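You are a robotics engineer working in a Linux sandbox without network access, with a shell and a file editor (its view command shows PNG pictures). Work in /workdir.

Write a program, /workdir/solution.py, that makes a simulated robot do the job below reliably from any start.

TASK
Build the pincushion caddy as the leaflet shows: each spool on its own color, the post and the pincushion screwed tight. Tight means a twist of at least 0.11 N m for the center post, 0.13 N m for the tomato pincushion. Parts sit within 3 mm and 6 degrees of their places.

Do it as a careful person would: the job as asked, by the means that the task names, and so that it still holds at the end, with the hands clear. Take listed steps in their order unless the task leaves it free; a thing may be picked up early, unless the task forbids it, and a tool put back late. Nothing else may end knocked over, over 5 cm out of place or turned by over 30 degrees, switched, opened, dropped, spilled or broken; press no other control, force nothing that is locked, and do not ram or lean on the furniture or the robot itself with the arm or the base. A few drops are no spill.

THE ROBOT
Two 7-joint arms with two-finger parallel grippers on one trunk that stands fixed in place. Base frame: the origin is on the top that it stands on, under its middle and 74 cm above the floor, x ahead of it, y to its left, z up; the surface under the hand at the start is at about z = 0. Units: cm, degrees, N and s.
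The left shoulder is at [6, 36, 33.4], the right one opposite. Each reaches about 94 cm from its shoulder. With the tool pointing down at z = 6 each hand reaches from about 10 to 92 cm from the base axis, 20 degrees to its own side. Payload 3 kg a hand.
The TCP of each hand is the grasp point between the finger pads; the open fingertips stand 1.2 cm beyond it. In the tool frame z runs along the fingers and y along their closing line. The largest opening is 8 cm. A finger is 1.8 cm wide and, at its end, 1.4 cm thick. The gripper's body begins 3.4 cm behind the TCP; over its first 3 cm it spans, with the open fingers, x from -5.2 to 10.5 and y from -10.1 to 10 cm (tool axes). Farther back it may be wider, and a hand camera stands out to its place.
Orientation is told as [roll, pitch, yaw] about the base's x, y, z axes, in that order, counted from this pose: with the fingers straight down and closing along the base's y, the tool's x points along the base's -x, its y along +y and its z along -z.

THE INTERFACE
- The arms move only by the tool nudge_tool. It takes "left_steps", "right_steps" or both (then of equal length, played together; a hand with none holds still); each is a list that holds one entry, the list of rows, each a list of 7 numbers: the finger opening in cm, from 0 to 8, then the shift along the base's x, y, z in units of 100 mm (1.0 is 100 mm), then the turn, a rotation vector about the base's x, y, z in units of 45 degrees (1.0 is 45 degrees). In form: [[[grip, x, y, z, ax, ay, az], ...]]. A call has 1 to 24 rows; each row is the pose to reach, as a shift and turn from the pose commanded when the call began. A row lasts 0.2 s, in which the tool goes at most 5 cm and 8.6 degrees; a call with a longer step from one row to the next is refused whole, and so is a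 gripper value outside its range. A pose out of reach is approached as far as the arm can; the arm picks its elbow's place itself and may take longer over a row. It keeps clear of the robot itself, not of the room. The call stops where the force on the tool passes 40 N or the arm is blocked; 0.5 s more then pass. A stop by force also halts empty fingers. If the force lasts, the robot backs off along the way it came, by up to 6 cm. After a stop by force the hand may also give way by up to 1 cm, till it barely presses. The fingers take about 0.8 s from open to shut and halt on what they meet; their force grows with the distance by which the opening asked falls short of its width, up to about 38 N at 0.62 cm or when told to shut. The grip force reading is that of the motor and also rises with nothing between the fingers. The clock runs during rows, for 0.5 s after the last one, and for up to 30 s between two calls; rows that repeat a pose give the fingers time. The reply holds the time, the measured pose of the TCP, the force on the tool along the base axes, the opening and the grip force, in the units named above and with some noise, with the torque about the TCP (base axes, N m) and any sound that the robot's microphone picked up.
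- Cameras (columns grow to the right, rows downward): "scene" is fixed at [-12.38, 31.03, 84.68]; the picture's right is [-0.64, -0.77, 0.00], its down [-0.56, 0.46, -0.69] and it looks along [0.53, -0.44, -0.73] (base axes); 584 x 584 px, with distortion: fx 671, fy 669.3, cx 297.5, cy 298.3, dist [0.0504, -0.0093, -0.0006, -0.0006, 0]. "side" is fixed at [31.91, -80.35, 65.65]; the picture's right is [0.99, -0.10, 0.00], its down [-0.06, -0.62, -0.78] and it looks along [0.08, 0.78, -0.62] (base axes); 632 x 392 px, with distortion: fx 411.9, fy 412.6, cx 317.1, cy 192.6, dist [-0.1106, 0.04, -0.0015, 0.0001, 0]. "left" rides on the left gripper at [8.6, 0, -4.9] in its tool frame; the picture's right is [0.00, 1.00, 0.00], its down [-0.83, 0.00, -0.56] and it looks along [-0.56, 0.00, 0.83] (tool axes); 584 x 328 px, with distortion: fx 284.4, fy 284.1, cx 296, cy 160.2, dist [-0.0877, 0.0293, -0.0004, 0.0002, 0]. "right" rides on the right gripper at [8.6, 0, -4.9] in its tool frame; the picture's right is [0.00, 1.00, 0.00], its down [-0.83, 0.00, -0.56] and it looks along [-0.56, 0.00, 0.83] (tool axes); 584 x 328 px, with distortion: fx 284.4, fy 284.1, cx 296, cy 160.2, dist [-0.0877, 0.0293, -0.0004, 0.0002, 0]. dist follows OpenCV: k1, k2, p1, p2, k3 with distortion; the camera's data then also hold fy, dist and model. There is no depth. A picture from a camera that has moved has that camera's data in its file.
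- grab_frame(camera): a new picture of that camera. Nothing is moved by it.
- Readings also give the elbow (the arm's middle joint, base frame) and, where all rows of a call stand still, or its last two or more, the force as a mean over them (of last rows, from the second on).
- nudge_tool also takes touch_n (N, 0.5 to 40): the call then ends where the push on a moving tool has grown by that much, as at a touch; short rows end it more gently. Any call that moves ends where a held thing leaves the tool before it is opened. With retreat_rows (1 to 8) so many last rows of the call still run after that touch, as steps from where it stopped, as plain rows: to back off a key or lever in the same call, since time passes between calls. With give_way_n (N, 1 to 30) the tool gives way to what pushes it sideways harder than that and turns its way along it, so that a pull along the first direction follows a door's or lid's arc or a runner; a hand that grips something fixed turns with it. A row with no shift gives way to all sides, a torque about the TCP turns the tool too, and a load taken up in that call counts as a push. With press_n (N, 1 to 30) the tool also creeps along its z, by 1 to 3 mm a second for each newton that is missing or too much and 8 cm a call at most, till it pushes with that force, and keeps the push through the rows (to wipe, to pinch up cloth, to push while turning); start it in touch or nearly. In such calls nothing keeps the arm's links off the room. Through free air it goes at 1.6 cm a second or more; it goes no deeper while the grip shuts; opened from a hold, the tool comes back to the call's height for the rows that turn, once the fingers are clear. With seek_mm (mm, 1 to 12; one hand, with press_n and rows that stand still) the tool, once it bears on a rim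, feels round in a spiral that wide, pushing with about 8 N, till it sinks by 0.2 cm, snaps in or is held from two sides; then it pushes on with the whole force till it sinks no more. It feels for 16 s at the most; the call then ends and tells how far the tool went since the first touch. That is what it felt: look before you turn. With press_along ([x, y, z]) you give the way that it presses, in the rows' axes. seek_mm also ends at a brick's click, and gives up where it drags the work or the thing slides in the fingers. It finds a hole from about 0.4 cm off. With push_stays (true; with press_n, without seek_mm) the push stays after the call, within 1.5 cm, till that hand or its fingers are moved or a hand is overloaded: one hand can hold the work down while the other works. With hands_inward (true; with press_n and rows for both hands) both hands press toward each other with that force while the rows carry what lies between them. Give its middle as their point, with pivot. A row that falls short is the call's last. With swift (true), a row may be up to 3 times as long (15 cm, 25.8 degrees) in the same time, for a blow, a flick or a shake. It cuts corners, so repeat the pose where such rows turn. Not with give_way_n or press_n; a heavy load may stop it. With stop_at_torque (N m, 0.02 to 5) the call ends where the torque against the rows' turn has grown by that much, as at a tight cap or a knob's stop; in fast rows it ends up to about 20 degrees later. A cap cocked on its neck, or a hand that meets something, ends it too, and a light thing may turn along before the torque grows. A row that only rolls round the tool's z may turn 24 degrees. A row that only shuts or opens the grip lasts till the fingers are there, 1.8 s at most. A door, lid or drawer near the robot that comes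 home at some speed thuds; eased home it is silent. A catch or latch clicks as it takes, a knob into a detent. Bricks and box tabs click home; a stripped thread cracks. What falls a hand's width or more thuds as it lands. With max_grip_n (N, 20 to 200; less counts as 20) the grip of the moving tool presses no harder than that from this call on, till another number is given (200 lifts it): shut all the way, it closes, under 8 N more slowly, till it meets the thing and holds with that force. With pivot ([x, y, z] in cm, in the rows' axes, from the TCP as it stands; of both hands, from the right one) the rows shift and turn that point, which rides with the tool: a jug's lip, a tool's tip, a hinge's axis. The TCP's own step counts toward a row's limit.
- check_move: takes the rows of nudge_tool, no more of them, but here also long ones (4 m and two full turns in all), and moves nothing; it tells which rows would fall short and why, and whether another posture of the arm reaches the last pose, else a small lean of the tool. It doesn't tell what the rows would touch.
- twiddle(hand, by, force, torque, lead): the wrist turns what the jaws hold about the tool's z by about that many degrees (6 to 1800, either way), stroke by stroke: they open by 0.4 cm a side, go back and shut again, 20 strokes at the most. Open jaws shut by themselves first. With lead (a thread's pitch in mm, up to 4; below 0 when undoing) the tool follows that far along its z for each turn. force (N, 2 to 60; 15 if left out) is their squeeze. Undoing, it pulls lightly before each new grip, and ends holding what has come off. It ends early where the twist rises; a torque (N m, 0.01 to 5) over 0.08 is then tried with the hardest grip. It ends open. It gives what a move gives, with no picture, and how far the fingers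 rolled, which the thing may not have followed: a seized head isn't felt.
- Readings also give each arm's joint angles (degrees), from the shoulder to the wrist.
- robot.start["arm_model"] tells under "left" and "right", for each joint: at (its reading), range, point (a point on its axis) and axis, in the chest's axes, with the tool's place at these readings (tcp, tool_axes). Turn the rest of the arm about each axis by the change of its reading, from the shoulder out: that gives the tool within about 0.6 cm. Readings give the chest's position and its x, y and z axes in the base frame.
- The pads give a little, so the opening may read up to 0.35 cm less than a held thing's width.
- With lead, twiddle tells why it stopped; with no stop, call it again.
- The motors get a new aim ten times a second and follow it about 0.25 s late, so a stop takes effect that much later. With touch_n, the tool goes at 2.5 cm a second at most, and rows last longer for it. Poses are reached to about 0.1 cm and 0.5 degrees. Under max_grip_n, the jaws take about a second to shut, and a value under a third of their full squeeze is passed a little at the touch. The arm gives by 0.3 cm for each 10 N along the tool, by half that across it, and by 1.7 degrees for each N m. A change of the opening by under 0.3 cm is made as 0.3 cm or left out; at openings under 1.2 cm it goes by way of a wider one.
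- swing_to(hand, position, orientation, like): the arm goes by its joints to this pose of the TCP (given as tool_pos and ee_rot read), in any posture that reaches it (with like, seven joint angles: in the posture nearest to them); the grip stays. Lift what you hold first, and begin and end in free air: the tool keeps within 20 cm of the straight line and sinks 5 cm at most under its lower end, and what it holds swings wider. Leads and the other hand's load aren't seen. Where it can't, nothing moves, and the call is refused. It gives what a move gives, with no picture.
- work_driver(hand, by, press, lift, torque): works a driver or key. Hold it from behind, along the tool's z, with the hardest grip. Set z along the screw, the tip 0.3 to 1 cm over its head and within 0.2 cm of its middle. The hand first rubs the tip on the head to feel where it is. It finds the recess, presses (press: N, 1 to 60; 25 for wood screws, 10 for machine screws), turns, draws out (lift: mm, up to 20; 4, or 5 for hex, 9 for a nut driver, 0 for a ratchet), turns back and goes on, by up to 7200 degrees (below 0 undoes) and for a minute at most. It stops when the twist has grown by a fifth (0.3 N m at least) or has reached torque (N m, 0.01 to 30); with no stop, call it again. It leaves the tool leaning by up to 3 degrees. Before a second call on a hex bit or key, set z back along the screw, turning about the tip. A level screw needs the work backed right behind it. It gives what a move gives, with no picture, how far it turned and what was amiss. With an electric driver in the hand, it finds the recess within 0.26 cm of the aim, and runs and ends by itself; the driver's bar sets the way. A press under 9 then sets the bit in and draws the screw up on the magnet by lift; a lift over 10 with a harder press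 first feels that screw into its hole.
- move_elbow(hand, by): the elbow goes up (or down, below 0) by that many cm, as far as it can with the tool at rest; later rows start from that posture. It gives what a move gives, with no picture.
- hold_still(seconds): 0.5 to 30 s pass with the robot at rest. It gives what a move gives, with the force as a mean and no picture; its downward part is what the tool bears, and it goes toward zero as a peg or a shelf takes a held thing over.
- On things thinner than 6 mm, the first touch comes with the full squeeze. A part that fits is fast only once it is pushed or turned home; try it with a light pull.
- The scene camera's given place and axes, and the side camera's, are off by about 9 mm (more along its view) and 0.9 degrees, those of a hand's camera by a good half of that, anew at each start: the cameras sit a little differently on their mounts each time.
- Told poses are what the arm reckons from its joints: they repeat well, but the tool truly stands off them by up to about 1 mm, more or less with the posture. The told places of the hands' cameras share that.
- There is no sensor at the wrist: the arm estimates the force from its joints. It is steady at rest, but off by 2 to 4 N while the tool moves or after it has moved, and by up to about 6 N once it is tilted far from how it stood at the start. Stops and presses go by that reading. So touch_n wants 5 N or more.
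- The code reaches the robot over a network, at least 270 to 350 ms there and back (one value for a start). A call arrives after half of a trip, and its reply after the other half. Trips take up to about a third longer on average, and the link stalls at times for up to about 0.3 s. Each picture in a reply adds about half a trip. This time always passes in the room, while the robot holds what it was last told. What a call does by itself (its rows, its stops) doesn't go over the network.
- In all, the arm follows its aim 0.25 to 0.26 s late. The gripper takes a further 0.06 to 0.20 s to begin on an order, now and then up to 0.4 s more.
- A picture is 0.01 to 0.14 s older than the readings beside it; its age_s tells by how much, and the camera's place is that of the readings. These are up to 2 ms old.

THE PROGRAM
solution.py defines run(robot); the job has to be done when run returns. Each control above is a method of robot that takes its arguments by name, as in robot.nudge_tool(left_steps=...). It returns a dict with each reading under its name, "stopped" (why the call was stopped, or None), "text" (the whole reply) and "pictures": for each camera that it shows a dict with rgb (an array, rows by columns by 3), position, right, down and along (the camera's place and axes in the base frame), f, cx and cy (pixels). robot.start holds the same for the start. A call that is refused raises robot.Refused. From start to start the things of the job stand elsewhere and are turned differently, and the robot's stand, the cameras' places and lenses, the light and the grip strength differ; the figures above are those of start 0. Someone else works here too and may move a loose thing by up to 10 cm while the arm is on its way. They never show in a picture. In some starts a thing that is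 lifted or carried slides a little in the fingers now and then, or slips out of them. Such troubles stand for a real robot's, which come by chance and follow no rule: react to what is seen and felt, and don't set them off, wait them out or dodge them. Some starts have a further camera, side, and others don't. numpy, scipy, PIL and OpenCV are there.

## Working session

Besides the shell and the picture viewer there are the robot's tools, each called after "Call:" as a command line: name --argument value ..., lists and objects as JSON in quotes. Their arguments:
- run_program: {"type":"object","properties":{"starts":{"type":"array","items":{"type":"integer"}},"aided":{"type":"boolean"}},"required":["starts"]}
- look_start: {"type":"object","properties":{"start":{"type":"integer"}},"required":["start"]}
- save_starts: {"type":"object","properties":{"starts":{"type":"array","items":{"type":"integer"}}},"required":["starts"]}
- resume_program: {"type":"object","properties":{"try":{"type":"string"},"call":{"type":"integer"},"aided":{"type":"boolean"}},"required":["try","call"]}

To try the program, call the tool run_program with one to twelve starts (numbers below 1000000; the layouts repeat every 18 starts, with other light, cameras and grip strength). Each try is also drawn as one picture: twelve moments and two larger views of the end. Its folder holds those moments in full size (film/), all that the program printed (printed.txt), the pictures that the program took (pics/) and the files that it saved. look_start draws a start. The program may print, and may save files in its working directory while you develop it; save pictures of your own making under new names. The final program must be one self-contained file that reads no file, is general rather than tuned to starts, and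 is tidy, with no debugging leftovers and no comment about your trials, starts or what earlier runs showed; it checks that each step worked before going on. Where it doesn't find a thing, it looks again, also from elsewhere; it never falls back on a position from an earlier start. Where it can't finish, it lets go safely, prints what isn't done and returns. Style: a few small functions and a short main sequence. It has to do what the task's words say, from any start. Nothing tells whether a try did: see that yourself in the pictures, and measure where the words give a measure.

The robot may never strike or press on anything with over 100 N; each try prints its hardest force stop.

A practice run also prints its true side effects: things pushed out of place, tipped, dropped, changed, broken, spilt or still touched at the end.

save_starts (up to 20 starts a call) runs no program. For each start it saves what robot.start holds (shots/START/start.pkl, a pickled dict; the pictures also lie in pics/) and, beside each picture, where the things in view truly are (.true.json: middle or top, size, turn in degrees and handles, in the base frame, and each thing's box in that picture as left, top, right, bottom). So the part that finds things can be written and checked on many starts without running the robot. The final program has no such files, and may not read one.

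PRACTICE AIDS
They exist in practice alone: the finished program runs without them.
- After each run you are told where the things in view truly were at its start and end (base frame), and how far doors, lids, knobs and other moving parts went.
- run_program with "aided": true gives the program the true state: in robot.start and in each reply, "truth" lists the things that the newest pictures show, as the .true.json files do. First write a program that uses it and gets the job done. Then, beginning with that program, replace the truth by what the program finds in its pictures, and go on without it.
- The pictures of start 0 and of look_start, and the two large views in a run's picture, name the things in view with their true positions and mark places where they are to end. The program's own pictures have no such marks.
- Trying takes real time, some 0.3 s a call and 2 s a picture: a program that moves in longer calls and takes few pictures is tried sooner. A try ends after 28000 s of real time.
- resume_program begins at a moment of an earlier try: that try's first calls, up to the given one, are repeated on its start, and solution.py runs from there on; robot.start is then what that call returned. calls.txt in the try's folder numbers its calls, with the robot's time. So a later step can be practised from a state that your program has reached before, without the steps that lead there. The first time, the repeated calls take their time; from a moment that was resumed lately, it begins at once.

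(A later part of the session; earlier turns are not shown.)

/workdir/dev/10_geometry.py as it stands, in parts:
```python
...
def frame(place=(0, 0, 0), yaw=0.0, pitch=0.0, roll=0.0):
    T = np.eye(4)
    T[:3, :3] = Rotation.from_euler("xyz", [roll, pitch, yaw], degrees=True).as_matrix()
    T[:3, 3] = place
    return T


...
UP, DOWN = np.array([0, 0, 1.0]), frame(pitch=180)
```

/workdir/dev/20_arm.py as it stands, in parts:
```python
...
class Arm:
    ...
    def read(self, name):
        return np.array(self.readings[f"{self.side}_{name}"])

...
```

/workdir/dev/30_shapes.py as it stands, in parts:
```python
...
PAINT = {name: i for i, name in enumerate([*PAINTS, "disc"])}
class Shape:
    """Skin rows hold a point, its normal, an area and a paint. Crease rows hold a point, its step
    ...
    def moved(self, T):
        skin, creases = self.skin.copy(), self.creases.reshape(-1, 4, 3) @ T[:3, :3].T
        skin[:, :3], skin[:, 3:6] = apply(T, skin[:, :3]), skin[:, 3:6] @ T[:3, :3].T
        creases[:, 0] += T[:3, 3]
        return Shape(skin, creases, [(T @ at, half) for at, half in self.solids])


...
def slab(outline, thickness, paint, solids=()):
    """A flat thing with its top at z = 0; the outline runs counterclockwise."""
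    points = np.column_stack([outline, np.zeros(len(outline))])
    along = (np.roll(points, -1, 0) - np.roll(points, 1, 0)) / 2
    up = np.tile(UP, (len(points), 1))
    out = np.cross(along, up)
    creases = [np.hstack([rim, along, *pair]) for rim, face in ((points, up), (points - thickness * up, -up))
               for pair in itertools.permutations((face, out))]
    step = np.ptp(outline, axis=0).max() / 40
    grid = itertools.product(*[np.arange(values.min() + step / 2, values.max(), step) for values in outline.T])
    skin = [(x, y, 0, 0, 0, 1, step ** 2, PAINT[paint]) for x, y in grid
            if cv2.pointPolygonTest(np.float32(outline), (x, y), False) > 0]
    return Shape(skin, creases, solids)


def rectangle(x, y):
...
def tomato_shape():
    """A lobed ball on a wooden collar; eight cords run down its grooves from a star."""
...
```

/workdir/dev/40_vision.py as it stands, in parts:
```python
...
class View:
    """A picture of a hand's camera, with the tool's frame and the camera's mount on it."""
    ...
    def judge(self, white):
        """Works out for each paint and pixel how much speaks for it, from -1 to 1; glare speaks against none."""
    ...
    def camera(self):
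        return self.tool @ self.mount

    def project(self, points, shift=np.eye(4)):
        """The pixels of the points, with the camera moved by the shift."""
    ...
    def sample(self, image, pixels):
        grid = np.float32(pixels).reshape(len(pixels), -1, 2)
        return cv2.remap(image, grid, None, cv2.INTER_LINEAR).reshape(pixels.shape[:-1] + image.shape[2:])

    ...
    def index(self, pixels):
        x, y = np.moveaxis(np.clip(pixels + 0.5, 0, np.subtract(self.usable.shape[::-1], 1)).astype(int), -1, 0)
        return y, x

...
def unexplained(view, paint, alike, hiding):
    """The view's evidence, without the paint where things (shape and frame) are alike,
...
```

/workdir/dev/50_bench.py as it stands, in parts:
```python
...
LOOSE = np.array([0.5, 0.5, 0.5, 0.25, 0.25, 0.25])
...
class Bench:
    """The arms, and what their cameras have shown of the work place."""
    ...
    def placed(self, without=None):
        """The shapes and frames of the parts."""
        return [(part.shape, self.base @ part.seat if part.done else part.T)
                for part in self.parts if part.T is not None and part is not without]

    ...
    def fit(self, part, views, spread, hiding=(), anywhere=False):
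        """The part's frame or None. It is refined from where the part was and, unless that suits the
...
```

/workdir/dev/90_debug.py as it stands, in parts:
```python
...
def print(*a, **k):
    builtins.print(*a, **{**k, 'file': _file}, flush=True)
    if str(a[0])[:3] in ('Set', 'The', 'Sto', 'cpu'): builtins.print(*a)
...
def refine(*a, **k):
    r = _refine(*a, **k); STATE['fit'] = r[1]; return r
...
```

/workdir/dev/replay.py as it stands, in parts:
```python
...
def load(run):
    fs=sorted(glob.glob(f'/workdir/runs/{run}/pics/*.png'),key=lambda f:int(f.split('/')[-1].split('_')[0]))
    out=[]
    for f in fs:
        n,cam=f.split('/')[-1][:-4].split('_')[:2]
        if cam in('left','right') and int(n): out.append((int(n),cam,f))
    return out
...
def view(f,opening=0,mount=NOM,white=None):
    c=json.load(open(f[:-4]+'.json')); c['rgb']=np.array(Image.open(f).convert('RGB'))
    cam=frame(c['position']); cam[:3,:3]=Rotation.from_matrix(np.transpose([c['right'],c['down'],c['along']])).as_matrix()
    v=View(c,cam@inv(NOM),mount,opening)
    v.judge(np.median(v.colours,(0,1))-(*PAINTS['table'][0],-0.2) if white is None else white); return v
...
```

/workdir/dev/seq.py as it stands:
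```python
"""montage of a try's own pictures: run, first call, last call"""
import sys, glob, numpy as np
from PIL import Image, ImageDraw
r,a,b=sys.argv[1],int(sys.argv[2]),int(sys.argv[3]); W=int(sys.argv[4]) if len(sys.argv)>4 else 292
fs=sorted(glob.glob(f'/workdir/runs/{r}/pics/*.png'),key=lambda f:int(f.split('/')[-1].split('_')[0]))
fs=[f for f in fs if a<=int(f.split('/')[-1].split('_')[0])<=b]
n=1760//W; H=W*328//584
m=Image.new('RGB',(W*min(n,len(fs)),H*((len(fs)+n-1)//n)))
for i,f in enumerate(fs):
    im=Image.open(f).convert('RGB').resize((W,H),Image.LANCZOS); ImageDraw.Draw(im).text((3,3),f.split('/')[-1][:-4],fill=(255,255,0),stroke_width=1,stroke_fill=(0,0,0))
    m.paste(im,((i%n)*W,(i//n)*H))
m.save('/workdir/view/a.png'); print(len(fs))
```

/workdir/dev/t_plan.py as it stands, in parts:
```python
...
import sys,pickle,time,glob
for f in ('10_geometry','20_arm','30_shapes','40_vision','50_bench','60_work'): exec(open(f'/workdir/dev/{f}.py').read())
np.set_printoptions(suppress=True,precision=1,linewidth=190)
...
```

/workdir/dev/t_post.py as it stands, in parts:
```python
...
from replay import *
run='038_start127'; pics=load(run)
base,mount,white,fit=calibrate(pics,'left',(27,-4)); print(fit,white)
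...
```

View /workdir/view/a.png

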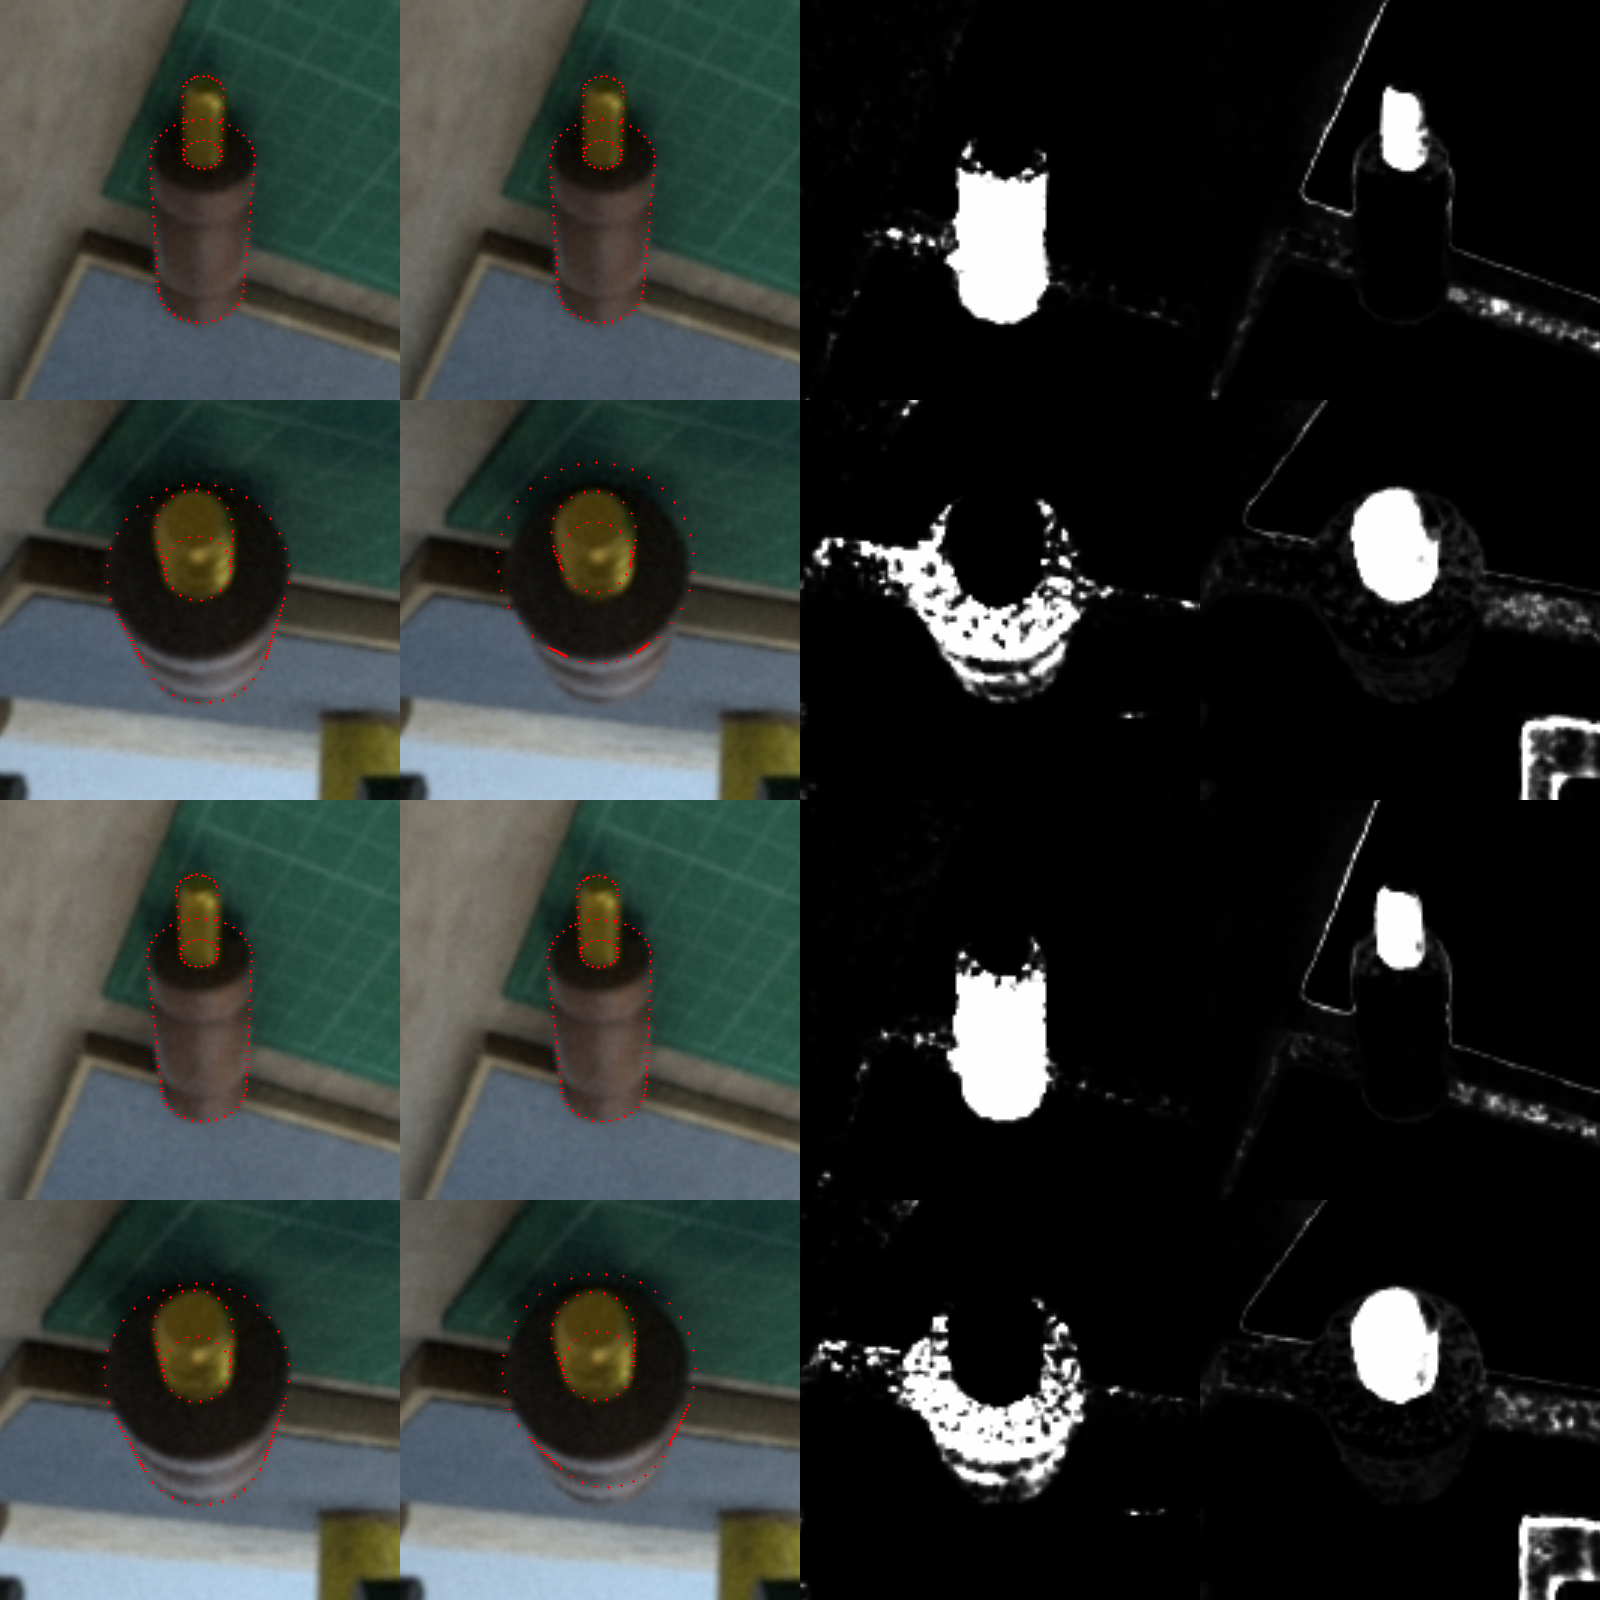

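```bash
cd /workdir && ls dev; for r in 037_start143 037_start132 038_start140 038_start128 039_start135; do echo $r; cat runs/$r/printed.txt | cut -c1-80; done; cat dev/90_debug.py
```

```text
10_geometry.py
20_arm.py
30_shapes.py
40_vision.py
50_bench.py
60_work.py
90_debug.py
cal.pkl
cal13.pkl
camlib.py
collect.py
cols.pkl
crop.py
ed.py
ends.py
exp2.py
exp3.py
exp4.py
exp5.py
exp6.py
exp7.py
exp8.py
exp_common.py
explib.py
explore1.py
maps
model8.py
mont.py
p.sh
q.sh
replay.py
seq.py
solution_037.py
t_17.py
t_board.py
t_cal1.py
t_col1.py
t_col2.py
t_col3.py
t_ev.py
t_find1.py
t_fing.py
t_fit.py
t_geo.py
t_geo2.py
t_geo3.py
t_geo4.py
t_geo5.py
t_geo6.py
t_geolib.py
t_keep.py
t_leaf.py
t_lib.py
t_mc.py
t_mc2.py
t_mcshow.py
t_off.py
t_plan.py
t_plate.py
t_post.py
t_r1.py
t_r2.py
t_r3.py
t_r4.py
t_r5.py
t_reach.py
t_sh.py
t_show.py
t_shs.py
t_spheres.py
t_tom.py
t_top.py
t_truth.py
t_x.py
v034
037_start143
The center post is tight at 0.24 N m.
Setback: the purple spool isn't where it was.
The pincushion is tight at 0.42 N m.
The caddy is built.
037_start132
The center post is tight at 0.27 N m.
Setback: the yellow spool isn't where it was.
Setback: the yellow spool slipped out.
Setback: the blue spool slipped out.
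The pincushion is tight at 0.36 N m.
The caddy is built.
038_start140
The center post is tight at 0.25 N m.
Setback: the purple spool isn't where it was.
The pincushion is tight at 0.30 N m.
The caddy is built.
038_start128
The center post is tight at 0.18 N m.
Setback: the purple spool isn't where it was.
Setback: the blue spool slipped out.
The pincushion is tight at 0.36 N m.
The caddy is built.
039_start135
The center post is tight at 0.41 N m.
Setback: the right arm was stopped: stopped (right hand): the held thing left th
Setback: the right arm was stopped: stopped (right hand): the held thing left th
The pincushion is tight at 0.27 N m.
The caddy is built.


# ---- debugging hooks
import pickle, time, traceback
np.set_printoptions(suppress=True, precision=2, linewidth=190)
import builtins
_file = open('debug.txt', 'w')
def print(*a, **k):
    builtins.print(*a, **{**k, 'file': _file}, flush=True)
    if str(a[0])[:3] in ('Set', 'The', 'Sto', 'cpu'): builtins.print(*a)
LOG = []; STATE = dict(truth=[], n=0)
def tilt_of(T): return np.degrees(np.arccos(np.clip(T[2, 2], -1, 1)))
def p6(T): return f"{T[:3,3].round(2)} tilt {tilt_of(T):.1f}"
def now(): return STATE['bench'].arm.readings['time_s']
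_share, _refine = colour_share, refine
def colour_share(*a, **k):
    r = _share(*a, **k); STATE.setdefault('q', []).append(f"{STATE.get('fit', 0):.2f}/{r:.2f}"); return r
def refine(*a, **k):
    r = _refine(*a, **k); STATE['fit'] = r[1]; return r
def report(self, part, views, before, T, held, parts):
    STATE['n'] += 1; tag = f"  [{STATE['n']} {now():.0f}s] {'held' if held else 'find' if len(views) == 1 else 'map'} {part.name[:6]}"
    R = T if T is not None else before; t = None
    if R is not None and len(views) == 1:
        key = part.name.split()[-1]; tr = [t for t in STATE['truth'] if key in t['name']]
        t = min(tr, key=lambda t: norm(t['centre'] - R[:3, 3])) if tr else None
    err = f"err {(R[:3,3] - t['centre']) @ views[0].tool[:3,:3]}/{t['tilt']}" if t else ''
    moved = f"moved {(T - before)[:3,3] @ views[0].tool[:3,:3]}" if before is not None and T is not None and len(views) == 1 else ''
    print(tag, 'NONE' if T is None else p6(T), *STATE['q'], err, moved)
    if len(views) == 1 or T is None:
        v = views[-1]
        LOG.append(dict(n=STATE['n'], part=part.name, held=held, pic=v.picture, tool=v.tool, mount=v.mount, opening=v.opening, white=self.arm.white, T=R, before=before, base=self.base, truth=t, leaflet=self.leaflet, parts=parts))
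def snapshot(self): return [(None if p.T is None else p.T.copy(), p.done, p.seat) for p in self.parts]
_fit, _find = Bench.fit, Bench.find
def fit(self, part, views, spread, *a):
    before = part.T; STATE['q'] = []
    T = _fit(self, part, views, spread, *a)
    if spread[:3].min() < 0.1: report(self, part, views, before, T, True, snapshot(self))
    return T
def find(self, part, views, anywhere=False):
    before = part.T; parts = snapshot(self)
    try: _find(self, part, views, anywhere)
    finally: report(self, part, views, before, part.T, False, parts)
Bench.fit, Bench.find = fit, find
_go = Arm.go
def go(self, goal, step=2.0, **k):
    r = _go(self, goal, step, **k)
    if r > 0.35 and step > 1 and self.tool[2, 3] < 38: print(f"     go left {r:.2f} at {self.tool[:3,3]} F {self.read('contact_force')} q {np.degrees(self.joints).round()}", (self.readings['stopped'] or '')[:70])
    return r
Arm.go = go
_vinit = View.__init__
def vinit(self, picture, *a): _vinit(self, picture, *a); self.picture = picture
View.__init__ = vinit
_follow = Bench.follow_base
def follow(self, views):
    b = self.base
    try: _follow(self, views)
    finally:
        if STATE['fit'] < 0.8 or norm((b - self.base)[:3, 3]) > 0.1: print(f"     base {self.base[:3,3]} yaw {np.degrees(np.arctan2(self.base[1,0], self.base[0,0])):.1f} fit {STATE['fit']:.2f}")
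Bench.follow_base = follow
_cal = Bench.calibrate
def cal(self, arm):
    m = arm.mount; r = _cal(self, arm); print(arm.side, 'mount', (inv(m) @ arm.mount)[:3, 3], 'fit', round(STATE['fit'], 2), 'base', self.base[:3, 3], 'leaflet', self.leaflet[:3, 3], len(r)); return r
Bench.calibrate = cal
_binit = Bench.__init__
class Spy:
    def __init__(s, r): s.r = r
    def __getattr__(s, n):
        f = getattr(s.r, n)
        if n != 'grab_frame': return f
        def g(**k):
            r = f(**k); STATE['truth'] = r.get('truth', []); return r
        return g
def binit(self, robot): _binit(self, Spy(robot)); STATE['bench'] = self
Bench.__init__ = binit
_carry = carry
def carry(bench, part, option, put):
    k = [i for i, g in enumerate(part.grips) if g is option[2]][0]
    print(f"carry {part.name} {put.__name__} {option[1].side} grip {k} cost {option[0]:.1f} to {p6(option[5])}"); return _carry(bench, part, option, put)
_lower = lower
def lower(bench, part, goal, height):
    f = bench.arm.read('contact_force'); r = _lower(bench, part, goal, height); print(f"     lower to {height:.2f}: left {r:.2f} dF {bench.arm.read('contact_force') - f}", (bench.arm.readings['stopped'] or '')[:40]); return r
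_stroke = stroke
def stroke(arm, part, angle, **k):
    r = _stroke(arm, part, angle, **k); print(f"{angle}:{np.inf if r == STOP_TWIST else r:.2f}", end=' '); return r
_shut = shut_on
def shut_on(arm, part, width, force):
    try: _shut(arm, part, width, force)
    finally:
        if force == LIGHT_GRIP: print('     width', arm.read('gripper_width'), arm.read('grip_force'))
CHAOS = 0
_travel = Bench.travel
def travel(self, arm, posture, without=None):
    rng = STATE.setdefault('rng', np.random.default_rng(int(1000 * arm.tool[0, 3]) % 9973))
    if without is not None and not self.setbacks and rng.random() < CHAOS:
        u = rng.random()
        with contextlib.suppress(NoWay): _travel(self, arm, arm.joints * (1 - u) + u * posture, without)
        arm.fingers(8); arm.fingers(0); raise Setback(f"chaos at {arm.tool[:3, 3].round()}")
    _travel(self, arm, posture, without)
Bench.travel = travel
_shove = shove
def shove(bench, part):
    print('Setback: shove', p6(part.T), end=' '); print(_shove(bench, part))
FORCE = False
_advance = advance
def advance(bench, part):
    first = FORCE and not STATE.get(part.name); STATE[part.name] = True
    if first and part.name == 'pincushion' and tilt_of(part.T) < 5:
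        option = plan(bench, part, part.grips[4:5], np.array([raised(T, 4.5) for T in free_spots(bench, part, -112)]))
        def dump(bench, part, goal): bench.arm.go(goal @ inv(bench.arm.holding)); bench.arm.fingers(8); bench.arm.fingers(0); raise Setback('dumped')
        if option: carry(bench, part, option, dump)
    if first and 20 < tilt_of(part.T) < 160:
        bench.inspect(part); shove(bench, part); raise Setback('shoved')
    _advance(bench, part)
_run = run
def run(robot):
    t0 = time.process_time()
    try: _run(robot)
    except Exception: print('The crash', traceback.format_exc())
    pickle.dump(LOG, open('log.pkl', 'wb'))
    print('cpu', round(time.process_time() - t0), 'robot', now())
```

```bash
cd /workdir && export OMP_NUM_THREADS=1 OPENBLAS_NUM_THREADS=1; python3 dev/seq.py 037_start132 190 600 220
```

```text
75
```

View /workdir/view/a.png

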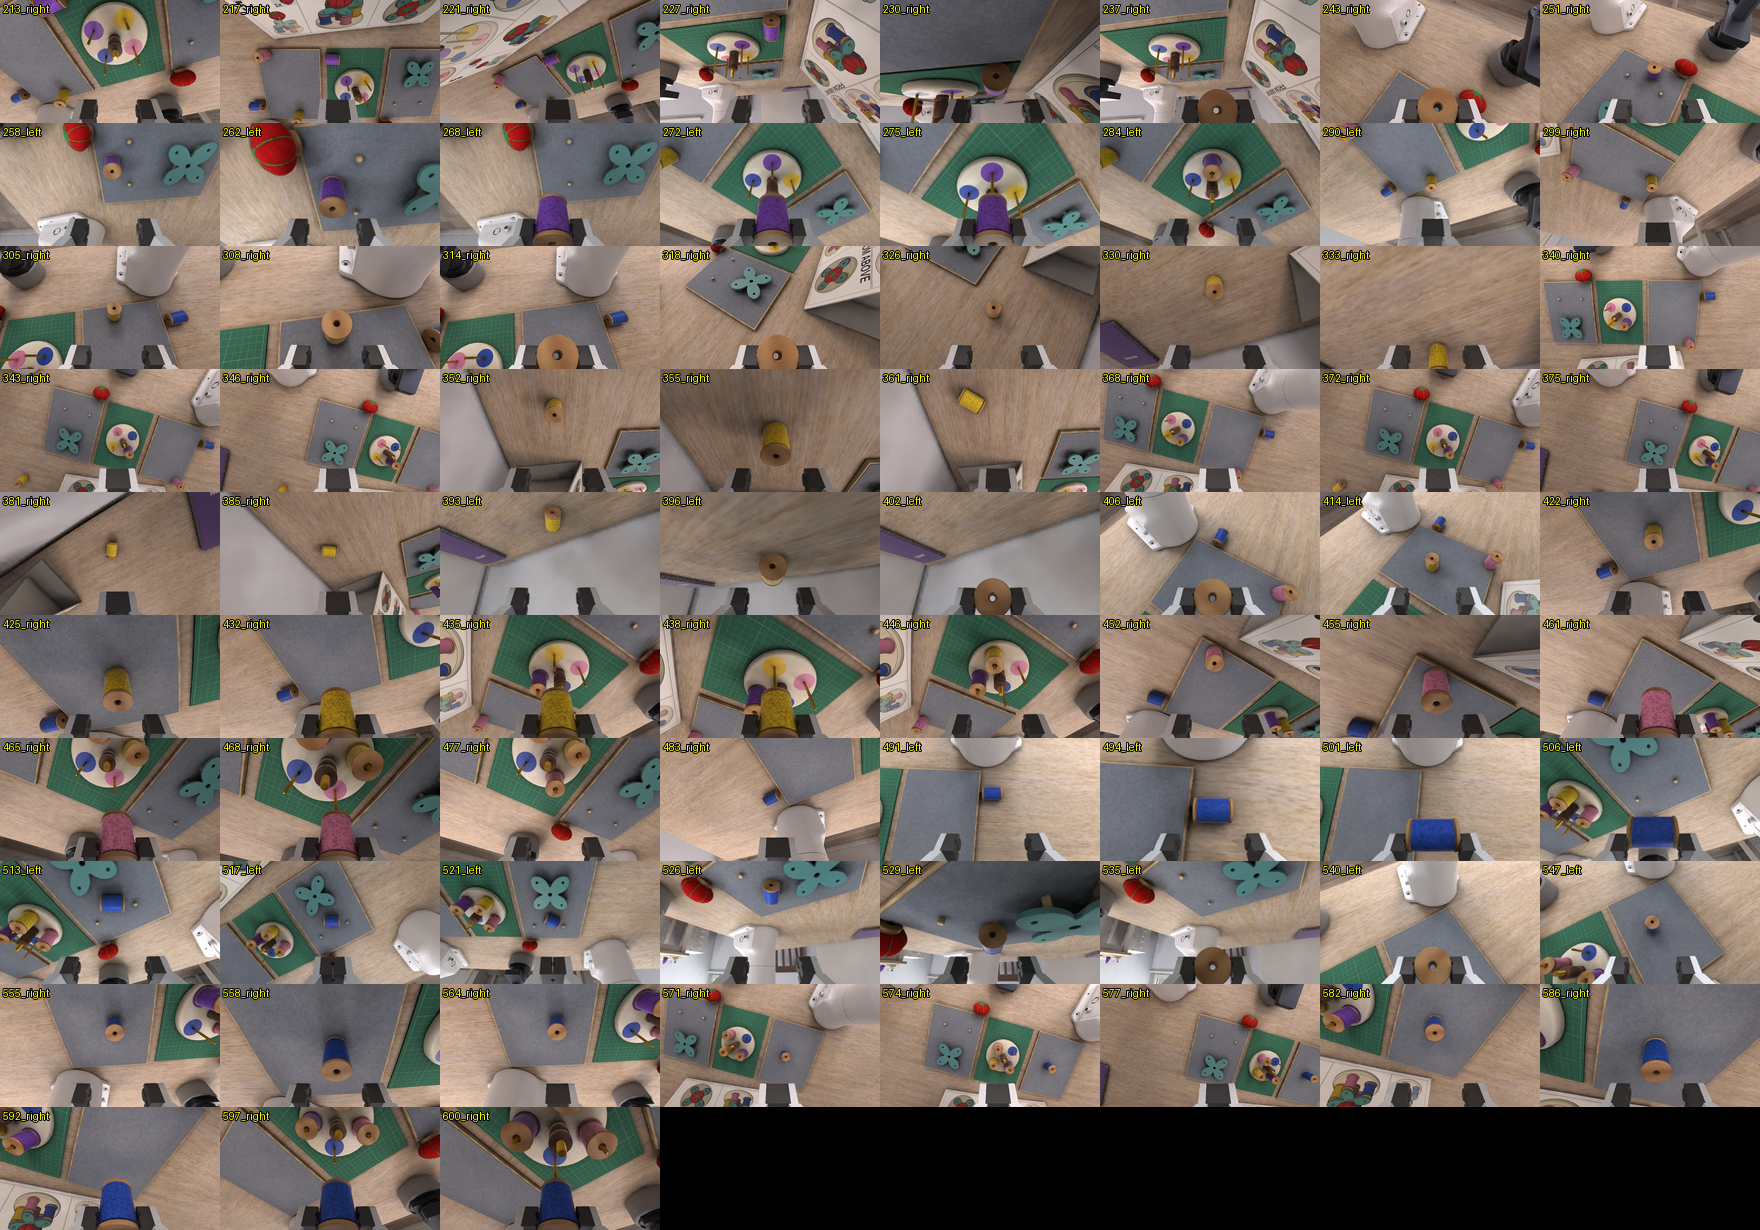

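```bash
cd /workdir && export OMP_NUM_THREADS=1 OPENBLAS_NUM_THREADS=1; cat dev/t_plan.py; cat > dev/t_edge.py <<'EOF'
import sys; sys.path.insert(0,'/workdir/dev')
from replay import *
def top(run,ns):
    pics=load(run); acc=np.zeros((600,360,3)); cnt=np.zeros((600,360,1))
    ys,xs=np.meshgrid(np.linspace(90,-90,600),np.linspace(-18,90,360),indexing='ij')
    P=np.stack([xs,ys,0*xs],-1)
    for n,c,f in pics:
        v=view(f)
        if v.camera[2,3]<20: continue
        px=v.project(P); loc=(P-v.camera[:3,3])@v.camera[:3,:3]
        ok=(loc[...,2]>5)&(np.abs(loc[...,0]/loc[...,2])<1.1)&(np.abs(loc[...,1]/loc[...,2])<0.6)&(v.usable[v.index(px)]>0)
        w=ok*(np.clip((v.camera[2,3])/norm(loc,axis=2),0,1)**12)
        acc+=v.sample(v.rgb,px)*w[...,None]; cnt+=w[...,None]
    im=np.uint8(acc/np.maximum(cnt,1e-9))
    for x in range(0,90,10):
        u=int((x+18)/108*360); cv2.line(im,(u,0),(u,8),(255,255,0)); cv2.putText(im,str(x),(u-8,20),0,0.35,(255,255,0))
    for y in range(-80,90,20):
        u=int((90-y)/180*600); cv2.line(im,(0,u),(8,u),(255,255,0)); cv2.putText(im,str(y),(10,u+4),0,0.35,(255,255,0))
    return im
Image.fromarray(np.hstack([top(r,0) for r in ('037_start132','038_start127','038_start140','037_start137')])).save('view/a.png')
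EOF
python3 dev/t_edge.py
```

```text
# offline: the planning on mapped layouts, with moves as teleports
import sys,pickle,time,glob
for f in ('10_geometry','20_arm','30_shapes','40_vision','50_bench','60_work'): exec(open(f'/workdir/dev/{f}.py').read())
np.set_printoptions(suppress=True,precision=1,linewidth=190)
class Rb: start=pickle.load(open('/workdir/shots/13/start.pkl','rb'))
def bench_for(s):
    b=Bench(Rb); ms=[pickle.load(open(f'/workdir/dev/maps/{s}{k}.pkl','rb')) for k in 'rl']
    b.base,b.leaflet,b.boards,_=ms[0]
    for i,p in enumerate(b.parts):
        p.T,p.seat=ms[0][3][i]
        if p.T is None: p.T=ms[1][3][i][0]
    for a in b.arms: a.readings[f'{a.side}_joint angles']=np.degrees(PARKED); a.grip=0
    return b
OUT=[]
def carry(bench,part,option,put):
    k=[i for i,g in enumerate(part.grips) if g is option[2]][0]; arm=option[1]; bench.arm=arm
    OUT.append(f"{part.name[:4]}{'>' if put is set_on else '_'}{arm.side[0]}{k}({option[0]:.1f})"+('' if put is set_on else f"{option[5][:2,3].round()}{'L' if abs(option[5][2,2])<.5 else ''}"))
    part.T=option[5]; arm.readings[f'{arm.side}_joint angles']=np.degrees(option[6]); arm.other.readings[f'{arm.other.side}_joint angles']=np.degrees(PARKED)
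def screw_down(bench,part):
    c=[best_of(bench,arm,part.T@part.turns,part.grips[0],way_round,bench.solids(part))[0] for arm in bench.arms]; OUT.append(f'screw{np.array(c)}')
Bench.survey=lambda *a: None
def inspect(b,p):
    if abs(p.T[2,2])<.3 and p.T[2,3]<1.4: p.T[2,3]=1.09 if p.twist else 1.5
    n=[np.isfinite(arm.postures(np.array([[frame(p.T[:3,3], yaw, -lean) @ along_z(30) @ frame(yaw=90, roll=180)] for yaw in range(0,360,30)])@inv(arm.mount), b.solids()+OVER_PARTS,0)[1]).sum() for arm in b.arms for lean in (15,40)]
    OUT.append('i'+''.join('%x'%k for k in n))
Bench.inspect=inspect
withdraw=lambda arm: None
if __name__=='__main__':
  ss=sorted({int(f.split('/')[-1][:-5]) for f in glob.glob('/workdir/dev/maps/*.pkl')},key=lambda s:s%18)
  if sys.argv[1] in 'ab': ss=ss[sys.argv[1]=='b'::2]
  else: ss=[s for s in ss if str(s%18) in sys.argv[1:]]
  for s in ss:
    b=bench_for(s); OUT.clear(); t0=time.time()
    try:
        for p in b.parts: install(b,p)
    except Setback as e: OUT.append('FAIL '+str(e))
    print(s%18,*OUT,round(time.time()-t0),flush=True)
```

View /workdir/view/a.png

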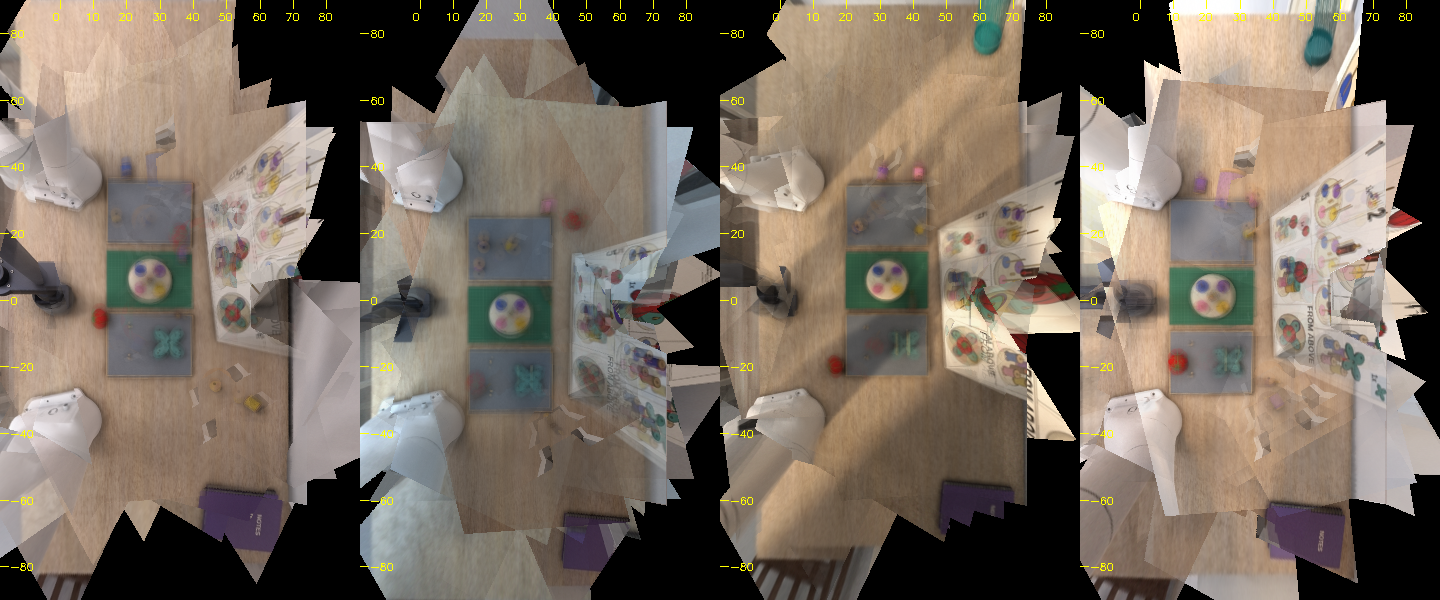

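```bash
cd /workdir && ls runs/*/log.pkl | wc -l; ls runs/03[3-6]*/log.pkl; cat dev/t_r5.py | head -50; cat dev/ed.py
```

```text
50
runs/033_start36/log.pkl
runs/033_start39/log.pkl
runs/033_start41/log.pkl
runs/033_start43/log.pkl
runs/034_start60/log.pkl
runs/034_start64/log.pkl
runs/034_start65/log.pkl
runs/034_start69/log.pkl
runs/036_start108/log.pkl
runs/036_start111/log.pkl
runs/036_start113/log.pkl
runs/036_start121/log.pkl
runs/036_start124/log.pkl
runs/036_start125/log.pkl
from replay import *
for run,side,xy,ns,k in (('035_start109','left',(27,-4),(511,514,517),5),('035_start116','right',(32,6),(334,337,340),2)):
    pics=load(run); base,mount,white,fit=calibrate(pics,side,xy)
    parts=seated(base)[:k]
    vs=[view([f for k,c,f in pics if k==n][0],0,mount,white) for n in ns]
    for yaw in (0,5,10,15,20,30,45):
        W=base@frame(yaw=yaw); others=[(W@p.seat@at,h) for p in parts for at,h in p.shape.solids]
        T,fit=refine(BASE,W,vs,FLAT+(0,0,.05,0,0,0),others,reaches=(6,3,2,1.5)); print(run,yaw,'->',np.degrees(np.arctan2(T[1,0],T[0,0])).round(1),round(fit,2))
    for _ in range(4):
        T=find_standing('base',BASE,base[:3,3],12,vs); print('search',T[:3,3],np.degrees(np.arctan2(T[1,0],T[0,0])).round(1))
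def sub(p,old,new):
    s=open(p).read(); assert s.count(old)==1,(p,old,s.count(old)); open(p,'w').write(s.replace(old,new))
def between(p,a,b,new):
    s=open(p).read(); i=s.index(a); j=s.index(b,i) if b else len(s); open(p,'w').write(s[:i]+new+s[j:])
G,A,S,V,B,W,D=[f'/workdir/dev/{n}.py' for n in ('10_geometry','20_arm','30_shapes','40_vision','50_bench','60_work','90_debug')]
```

```bash
cd /workdir && export OMP_NUM_THREADS=1 OPENBLAS_NUM_THREADS=1; mkdir -p dev/v039 && cp dev/[1-6]0_*.py dev/v039/ && cat > dev/t_hold.py <<'EOF'
# held parts, with the prior put off by a slide: how often the fit finds the logged pose again
import sys,pickle,glob,types,collections
src=sys.argv[1]; only=sys.argv[2] if len(sys.argv)>2 else ''
for f in ('10_geometry','20_arm','30_shapes','40_vision','50_bench','60_work'): exec(open(f'/workdir/{src}/{f}.py').read())
np.set_printoptions(suppress=True,precision=2,linewidth=190)
class Rb: start=pickle.load(open('/workdir/shots/13/start.pkl','rb'))
rng=np.random.default_rng(1); R=collections.defaultdict(list)
b=Bench(Rb)
for f in sorted(glob.glob('/workdir/runs/03[3-6]*/log.pkl')):
    for e in pickle.load(open(f,'rb')):
        if not e['held'] or only not in e['part'] or e['truth'] is None: continue
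        if norm(e['T'][:3,3]-e['truth']['centre'])>0.3: print('off in log',f,e['n'],e['part'],e['T'][:3,3]-e['truth']['centre']); continue
        b.base,b.leaflet=e['base'],e['leaflet']
        for p,(T,d,s) in zip(b.parts,e['parts']): p.T,p.done,p.seat=T,d,s
        part=[p for p in b.parts if p.name==e['part']][0]
        v=View(e['pic'],e['tool'],e['mount'],e['opening']); v.judge(e['white']); v.usable=v.inside
        H=inv(e['tool'])@e['T']; closing=np.abs(H[1,:3])
        for slide in (0,0.3,0.6,1.0):
            down=e['tool'][:3,:3].T@-UP; down[1]=0
            part.T=e['tool']@frame(-slide*down/norm(down))@frame(H[:3,3],pitch=slide*rng.normal()*4)@frame(-H[:3,3])@H
            T=b.fit(part,[v],np.r_[0.52-0.5*closing,0.005+0.2*closing])
            ang=np.inf if T is None else np.degrees(np.arccos(min(1,abs(T[:3,2]@e['T'][:3,2]))))
            R[e['part'].split()[-1],slide].append((np.inf if T is None else norm((T-e['T'])[:3,3]),ang))
for k in sorted(R):
    r=np.array(R[k]); print(k,len(r),'none',np.isinf(r[:,0]).sum(),'wrong',(np.isfinite(r[:,0])&((r[:,0]>0.12)|(r[:,1]>2))).sum(),'median',np.median(r,0))
EOF
time python3 dev/t_hold.py dev/v039
```

```text
Still running in the background as job /tmp/bash_jobs.1000/2dc53bc80f3e (pid 9330).
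```

```bash
cd /workdir && export OMP_NUM_THREADS=1 OPENBLAS_NUM_THREADS=1; python3 - <<'EOF'
import sys; sys.path.insert(0,'dev'); from ed import *
sub(S,'''            if cv2.pointPolygonTest(np.float32(outline), (x, y), False) > 0]
    return Shape(skin, creases, solids)''','''            if cv2.pointPolygonTest(np.float32(outline), (x, y), False) > 0]
    skin += [(*point - depth * thickness * UP, *normal / norm(normal), norm(normal) * thickness / 2, PAINT[paint])
             for depth in (0.25, 0.75) for point, normal in zip(points, out) if thickness]
    return Shape(skin, creases, solids)''')
EOF
time python3 dev/t_hold.py dev plate; cat /tmp/bash_jobs.1000/2dc53bc80f3e/stdout
```

```text
('plate', 0) 45 none 0 wrong 0 median [0.   0.04]
('plate', 0.3) 45 none 0 wrong 0 median [0.01 0.15]
('plate', 0.6) 45 none 0 wrong 0 median [0.01 0.13]
('plate', 1.0) 45 none 0 wrong 0 median [0.01 0.17]
real	3m0.380s
user	2m49.152s
sys	0m7.043s
```

```bash
cat /tmp/bash_jobs.1000/2dc53bc80f3e/stdout /tmp/bash_jobs.1000/2dc53bc80f3e/stderr
```

```text
off in log /workdir/runs/033_start43/log.pkl 84 pink spool [-0.16 -0.29  0.01]
off in log /workdir/runs/034_start60/log.pkl 35 purple spool [0.25 0.25 0.24]
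off in log /workdir/runs/034_start60/log.pkl 46 yellow spool [-0.32  0.2   0.12]
off in log /workdir/runs/034_start60/log.pkl 47 yellow spool [-0.42 -0.19  0.09]
off in log /workdir/runs/034_start64/log.pkl 26 center post [-0.37  0.01 -0.93]
off in log /workdir/runs/034_start64/log.pkl 27 center post [ 0.02  0.42 -0.93]
off in log /workdir/runs/034_start65/log.pkl 105 pincushion [0.15 0.01 0.77]
off in log /workdir/runs/034_start65/log.pkl 106 pincushion [ 0.77 -0.44  0.15]
off in log /workdir/runs/036_start111/log.pkl 28 purple spool [ 0.15 -0.29  0.13]
off in log /workdir/runs/036_start124/log.pkl 28 purple spool [ 0.04 -0.36 -0.07]
off in log /workdir/runs/036_start125/log.pkl 43 purple spool [ 0.01  0.3  -0.05]
off in log /workdir/runs/036_start125/log.pkl 44 purple spool [-0.04 -0.47 -0.22]
off in log /workdir/runs/036_start125/log.pkl 109 blue spool [-0.2  -0.28  0.01]
('pincushion', 0) 58 none 28 wrong 6 median [ 0.68 16.48]
('pincushion', 0.3) 58 none 29 wrong 17 median [inf inf]
('pincushion', 0.6) 58 none 29 wrong 12 median [inf inf]
('pincushion', 1.0) 58 none 30 wrong 13 median [inf inf]
('plate', 0) 45 none 0 wrong 0 median [0.   0.04]
('plate', 0.3) 45 none 5 wrong 6 median [0.01 0.19]
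('plate', 0.6) 45 none 3 wrong 1 median [0.01 0.15]
('plate', 1.0) 45 none 2 wrong 6 median [0.01 0.18]
('post', 0) 61 none 0 wrong 0 median [0.01 0.06]
('post', 0.3) 61 none 0 wrong 1 median [0.01 0.13]
('post', 0.6) 61 none 0 wrong 2 median [0.01 0.16]
('post', 1.0) 61 none 0 wrong 2 median [0.01 0.16]
('spool', 0) 226 none 0 wrong 18 median [0.   0.07]
('spool', 0.3) 226 none 0 wrong 41 median [0.01 0.2 ]
('spool', 0.6) 226 none 1 wrong 40 median [0.01 0.21]
('spool', 1.0) 226 none 0 wrong 40 median [0.01 0.22]

real	21m33.417s
user	21m13.188s
sys	0m16.384s
```

```bash
cd /workdir && export OMP_NUM_THREADS=1 OPENBLAS_NUM_THREADS=1; python3 - <<'EOF'
s=open('dev/t_hold.py').read()
s=s.replace("""        for slide in (0,0.3,0.6,1.0):""","""        top=H[2,2]**2>0.95 and H[2,2]<0 or abs(H[2,2])>0.975
        if 'pinc' in e['part']:
            ev=[unexplained(v,'red',[],[])]
            sh=[TOM.moved(frame(yaw=y)) for y in range(0,45,5)]
            part.shape=max(sh,key=lambda s:refine(s,e['T'],[v],np.full(6,1e-4),reaches=(2,))[1])
        if 'spool' in e['part'] and rng.random()<0.4: continue
        for slide in (0,0.4,0.9):""")
s=s.replace("R[e['part'].split()[-1],slide]","R[e['part'].split()[-1],'top' if top else 'lean',slide]").replace("b=Bench(Rb)\n","b=Bench(Rb); TOM=tomato_shape()\n")
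s=s.replace("print('off in log',f,e['n'],e['part'],e['T'][:3,3]-e['truth']['centre']); continue","continue")
open('dev/t_hold.py','w').write(s)
EOF
(python3 dev/t_hold.py dev pinc > /tmp/h1.txt 2>&1 &) ; timeout 570 python3 dev/t_hold.py dev spool > /tmp/h2.txt 2>&1; cat /tmp/h1.txt /tmp/h2.txt
```

```text
('pincushion', 'lean', 0) 16 none 0 wrong 0 median [0.01 0.17]
('pincushion', 'lean', 0.4) 16 none 0 wrong 1 median [0.03 0.33]
('pincushion', 'lean', 0.9) 16 none 0 wrong 2 median [0.02 0.46]
('pincushion', 'top', 0) 42 none 0 wrong 0 median [0.01 0.13]
('pincushion', 'top', 0.4) 42 none 0 wrong 6 median [0.02 0.38]
('pincushion', 'top', 0.9) 42 none 0 wrong 7 median [0.01 0.31]
('spool', 'lean', 0) 31 none 0 wrong 11 median [0.03 0.96]
('spool', 'lean', 0.4) 31 none 0 wrong 14 median [0.04 1.07]
('spool', 'lean', 0.9) 31 none 1 wrong 16 median [0.24 5.85]
('spool', 'top', 0) 105 none 0 wrong 0 median [0.   0.06]
('spool', 'top', 0.4) 105 none 0 wrong 8 median [0.01 0.16]
('spool', 'top', 0.9) 105 none 0 wrong 8 median [0.01 0.19]
```

```bash
cd /workdir && export OMP_NUM_THREADS=1 OPENBLAS_NUM_THREADS=1; cat > dev/t_gone.py <<'EOF'
import sys,pickle,glob,types,collections
for f in ('10_geometry','20_arm','30_shapes','40_vision','50_bench','60_work'): exec(open(f'/workdir/dev/{f}.py').read())
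np.set_printoptions(suppress=True,precision=2,linewidth=190)
class Rb: start=pickle.load(open('/workdir/shots/13/start.pkl','rb'))
rng=np.random.default_rng(1); R=collections.defaultdict(list); Q=[]
_r,_c=refine,colour_share
def refine(*a,**k):
    r=_r(*a,**k); Q.append([r[1],0,r[0]]); return r
def colour_share(*a,**k):
    Q[-1][1]=_c(*a,**k); return Q[-1][1]
b=Bench(Rb)
for f in sorted(glob.glob('/workdir/runs/03[3-6]*/log.pkl'))[int(sys.argv[1])::2]:
    for e in pickle.load(open(f,'rb')):
        if e['held'] or e['truth'] is None or e['T'] is None or 'pinc' in e['part'] or norm(e['T'][:3,3]-e['truth']['centre'])>0.5: continue
        if 'spool' in e['part'] and rng.random()<0.5: continue
        b.base,b.leaflet=e['base'],e['leaflet']
        for p,(T,d,s) in zip(b.parts,e['parts']): p.T,p.done,p.seat=T,d,s
        part=[p for p in b.parts if p.name==e['part']][0]
        v=View(e['pic'],e['tool'],e['mount'],e['opening']); v.judge(e['white'])
        for d in (0,rng.uniform(2,4),rng.uniform(4,8)):
            part.T=frame(frame(yaw=rng.uniform(0,360))[:3,0]*d)@e['T']; Q.clear(); prior=part.T
            b.fit(part,[v],LOOSE,b.placed(part))
            for ft,sh,T in Q[:1] if d==0 else Q:
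                good=norm((T-e['T'])[:3,3])<0.4
                if d==0 or (not good and ft>0.3 and norm((T-prior)[:3,3])<1.5 and abs(T[:3,2]@prior[:3,2])>0.9): R[e['part'].split()[-1],'there' if d==0 else 'gone'].append(sh)
            R[e['part'].split()[-1],'n'].append(0)
for k in sorted(R): print(k,len(R[k]),np.sort(R[k])[:8] if k[1]=='there' else np.sort(R[k])[::-1][:14] if k[1]=='gone' else '')
EOF
(timeout 560 python3 dev/t_gone.py 0 > /tmp/h1.txt 2>&1 &) ; timeout 560 python3 dev/t_gone.py 1 > /tmp/h2.txt 2>&1; sleep 10; cat /tmp/h1.txt /tmp/h2.txt
```

```text
('plate', 'gone') 1 [-0.1]
('plate', 'n') 81 
('plate', 'there') 27 [0.68 0.91 0.91 0.92 0.92 0.92 0.92 0.93]
('post', 'gone') 4 [-0.83 -0.84 -0.97 -1.  ]
('post', 'n') 153 
('post', 'there') 51 [0.45 0.45 0.47 0.48 0.5  0.5  0.51 0.52]
('spool', 'gone') 7 [ 0.81  0.   -0.03 -0.03 -0.04 -0.09 -0.25]
('spool', 'n') 168 
('spool', 'there') 56 [0.45 0.46 0.5  0.55 0.56 0.57 0.58 0.6 ]
('plate', 'n') 60 
('plate', 'there') 20 [0.88 0.89 0.91 0.92 0.92 0.94 0.95 0.96]
('post', 'gone') 8 [ 0.01 -0.1  -0.74 -0.88 -0.99 -0.99 -1.   -1.  ]
('post', 'n') 201 
('post', 'there') 67 [0.3  0.4  0.41 0.44 0.45 0.47 0.48 0.48]
('spool', 'gone') 5 [ 0.   -0.01 -0.29 -0.85 -0.91]
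('spool', 'n') 249 
('spool', 'there') 83 [0.24 0.3  0.41 0.47 0.5  0.53 0.55 0.58]
```

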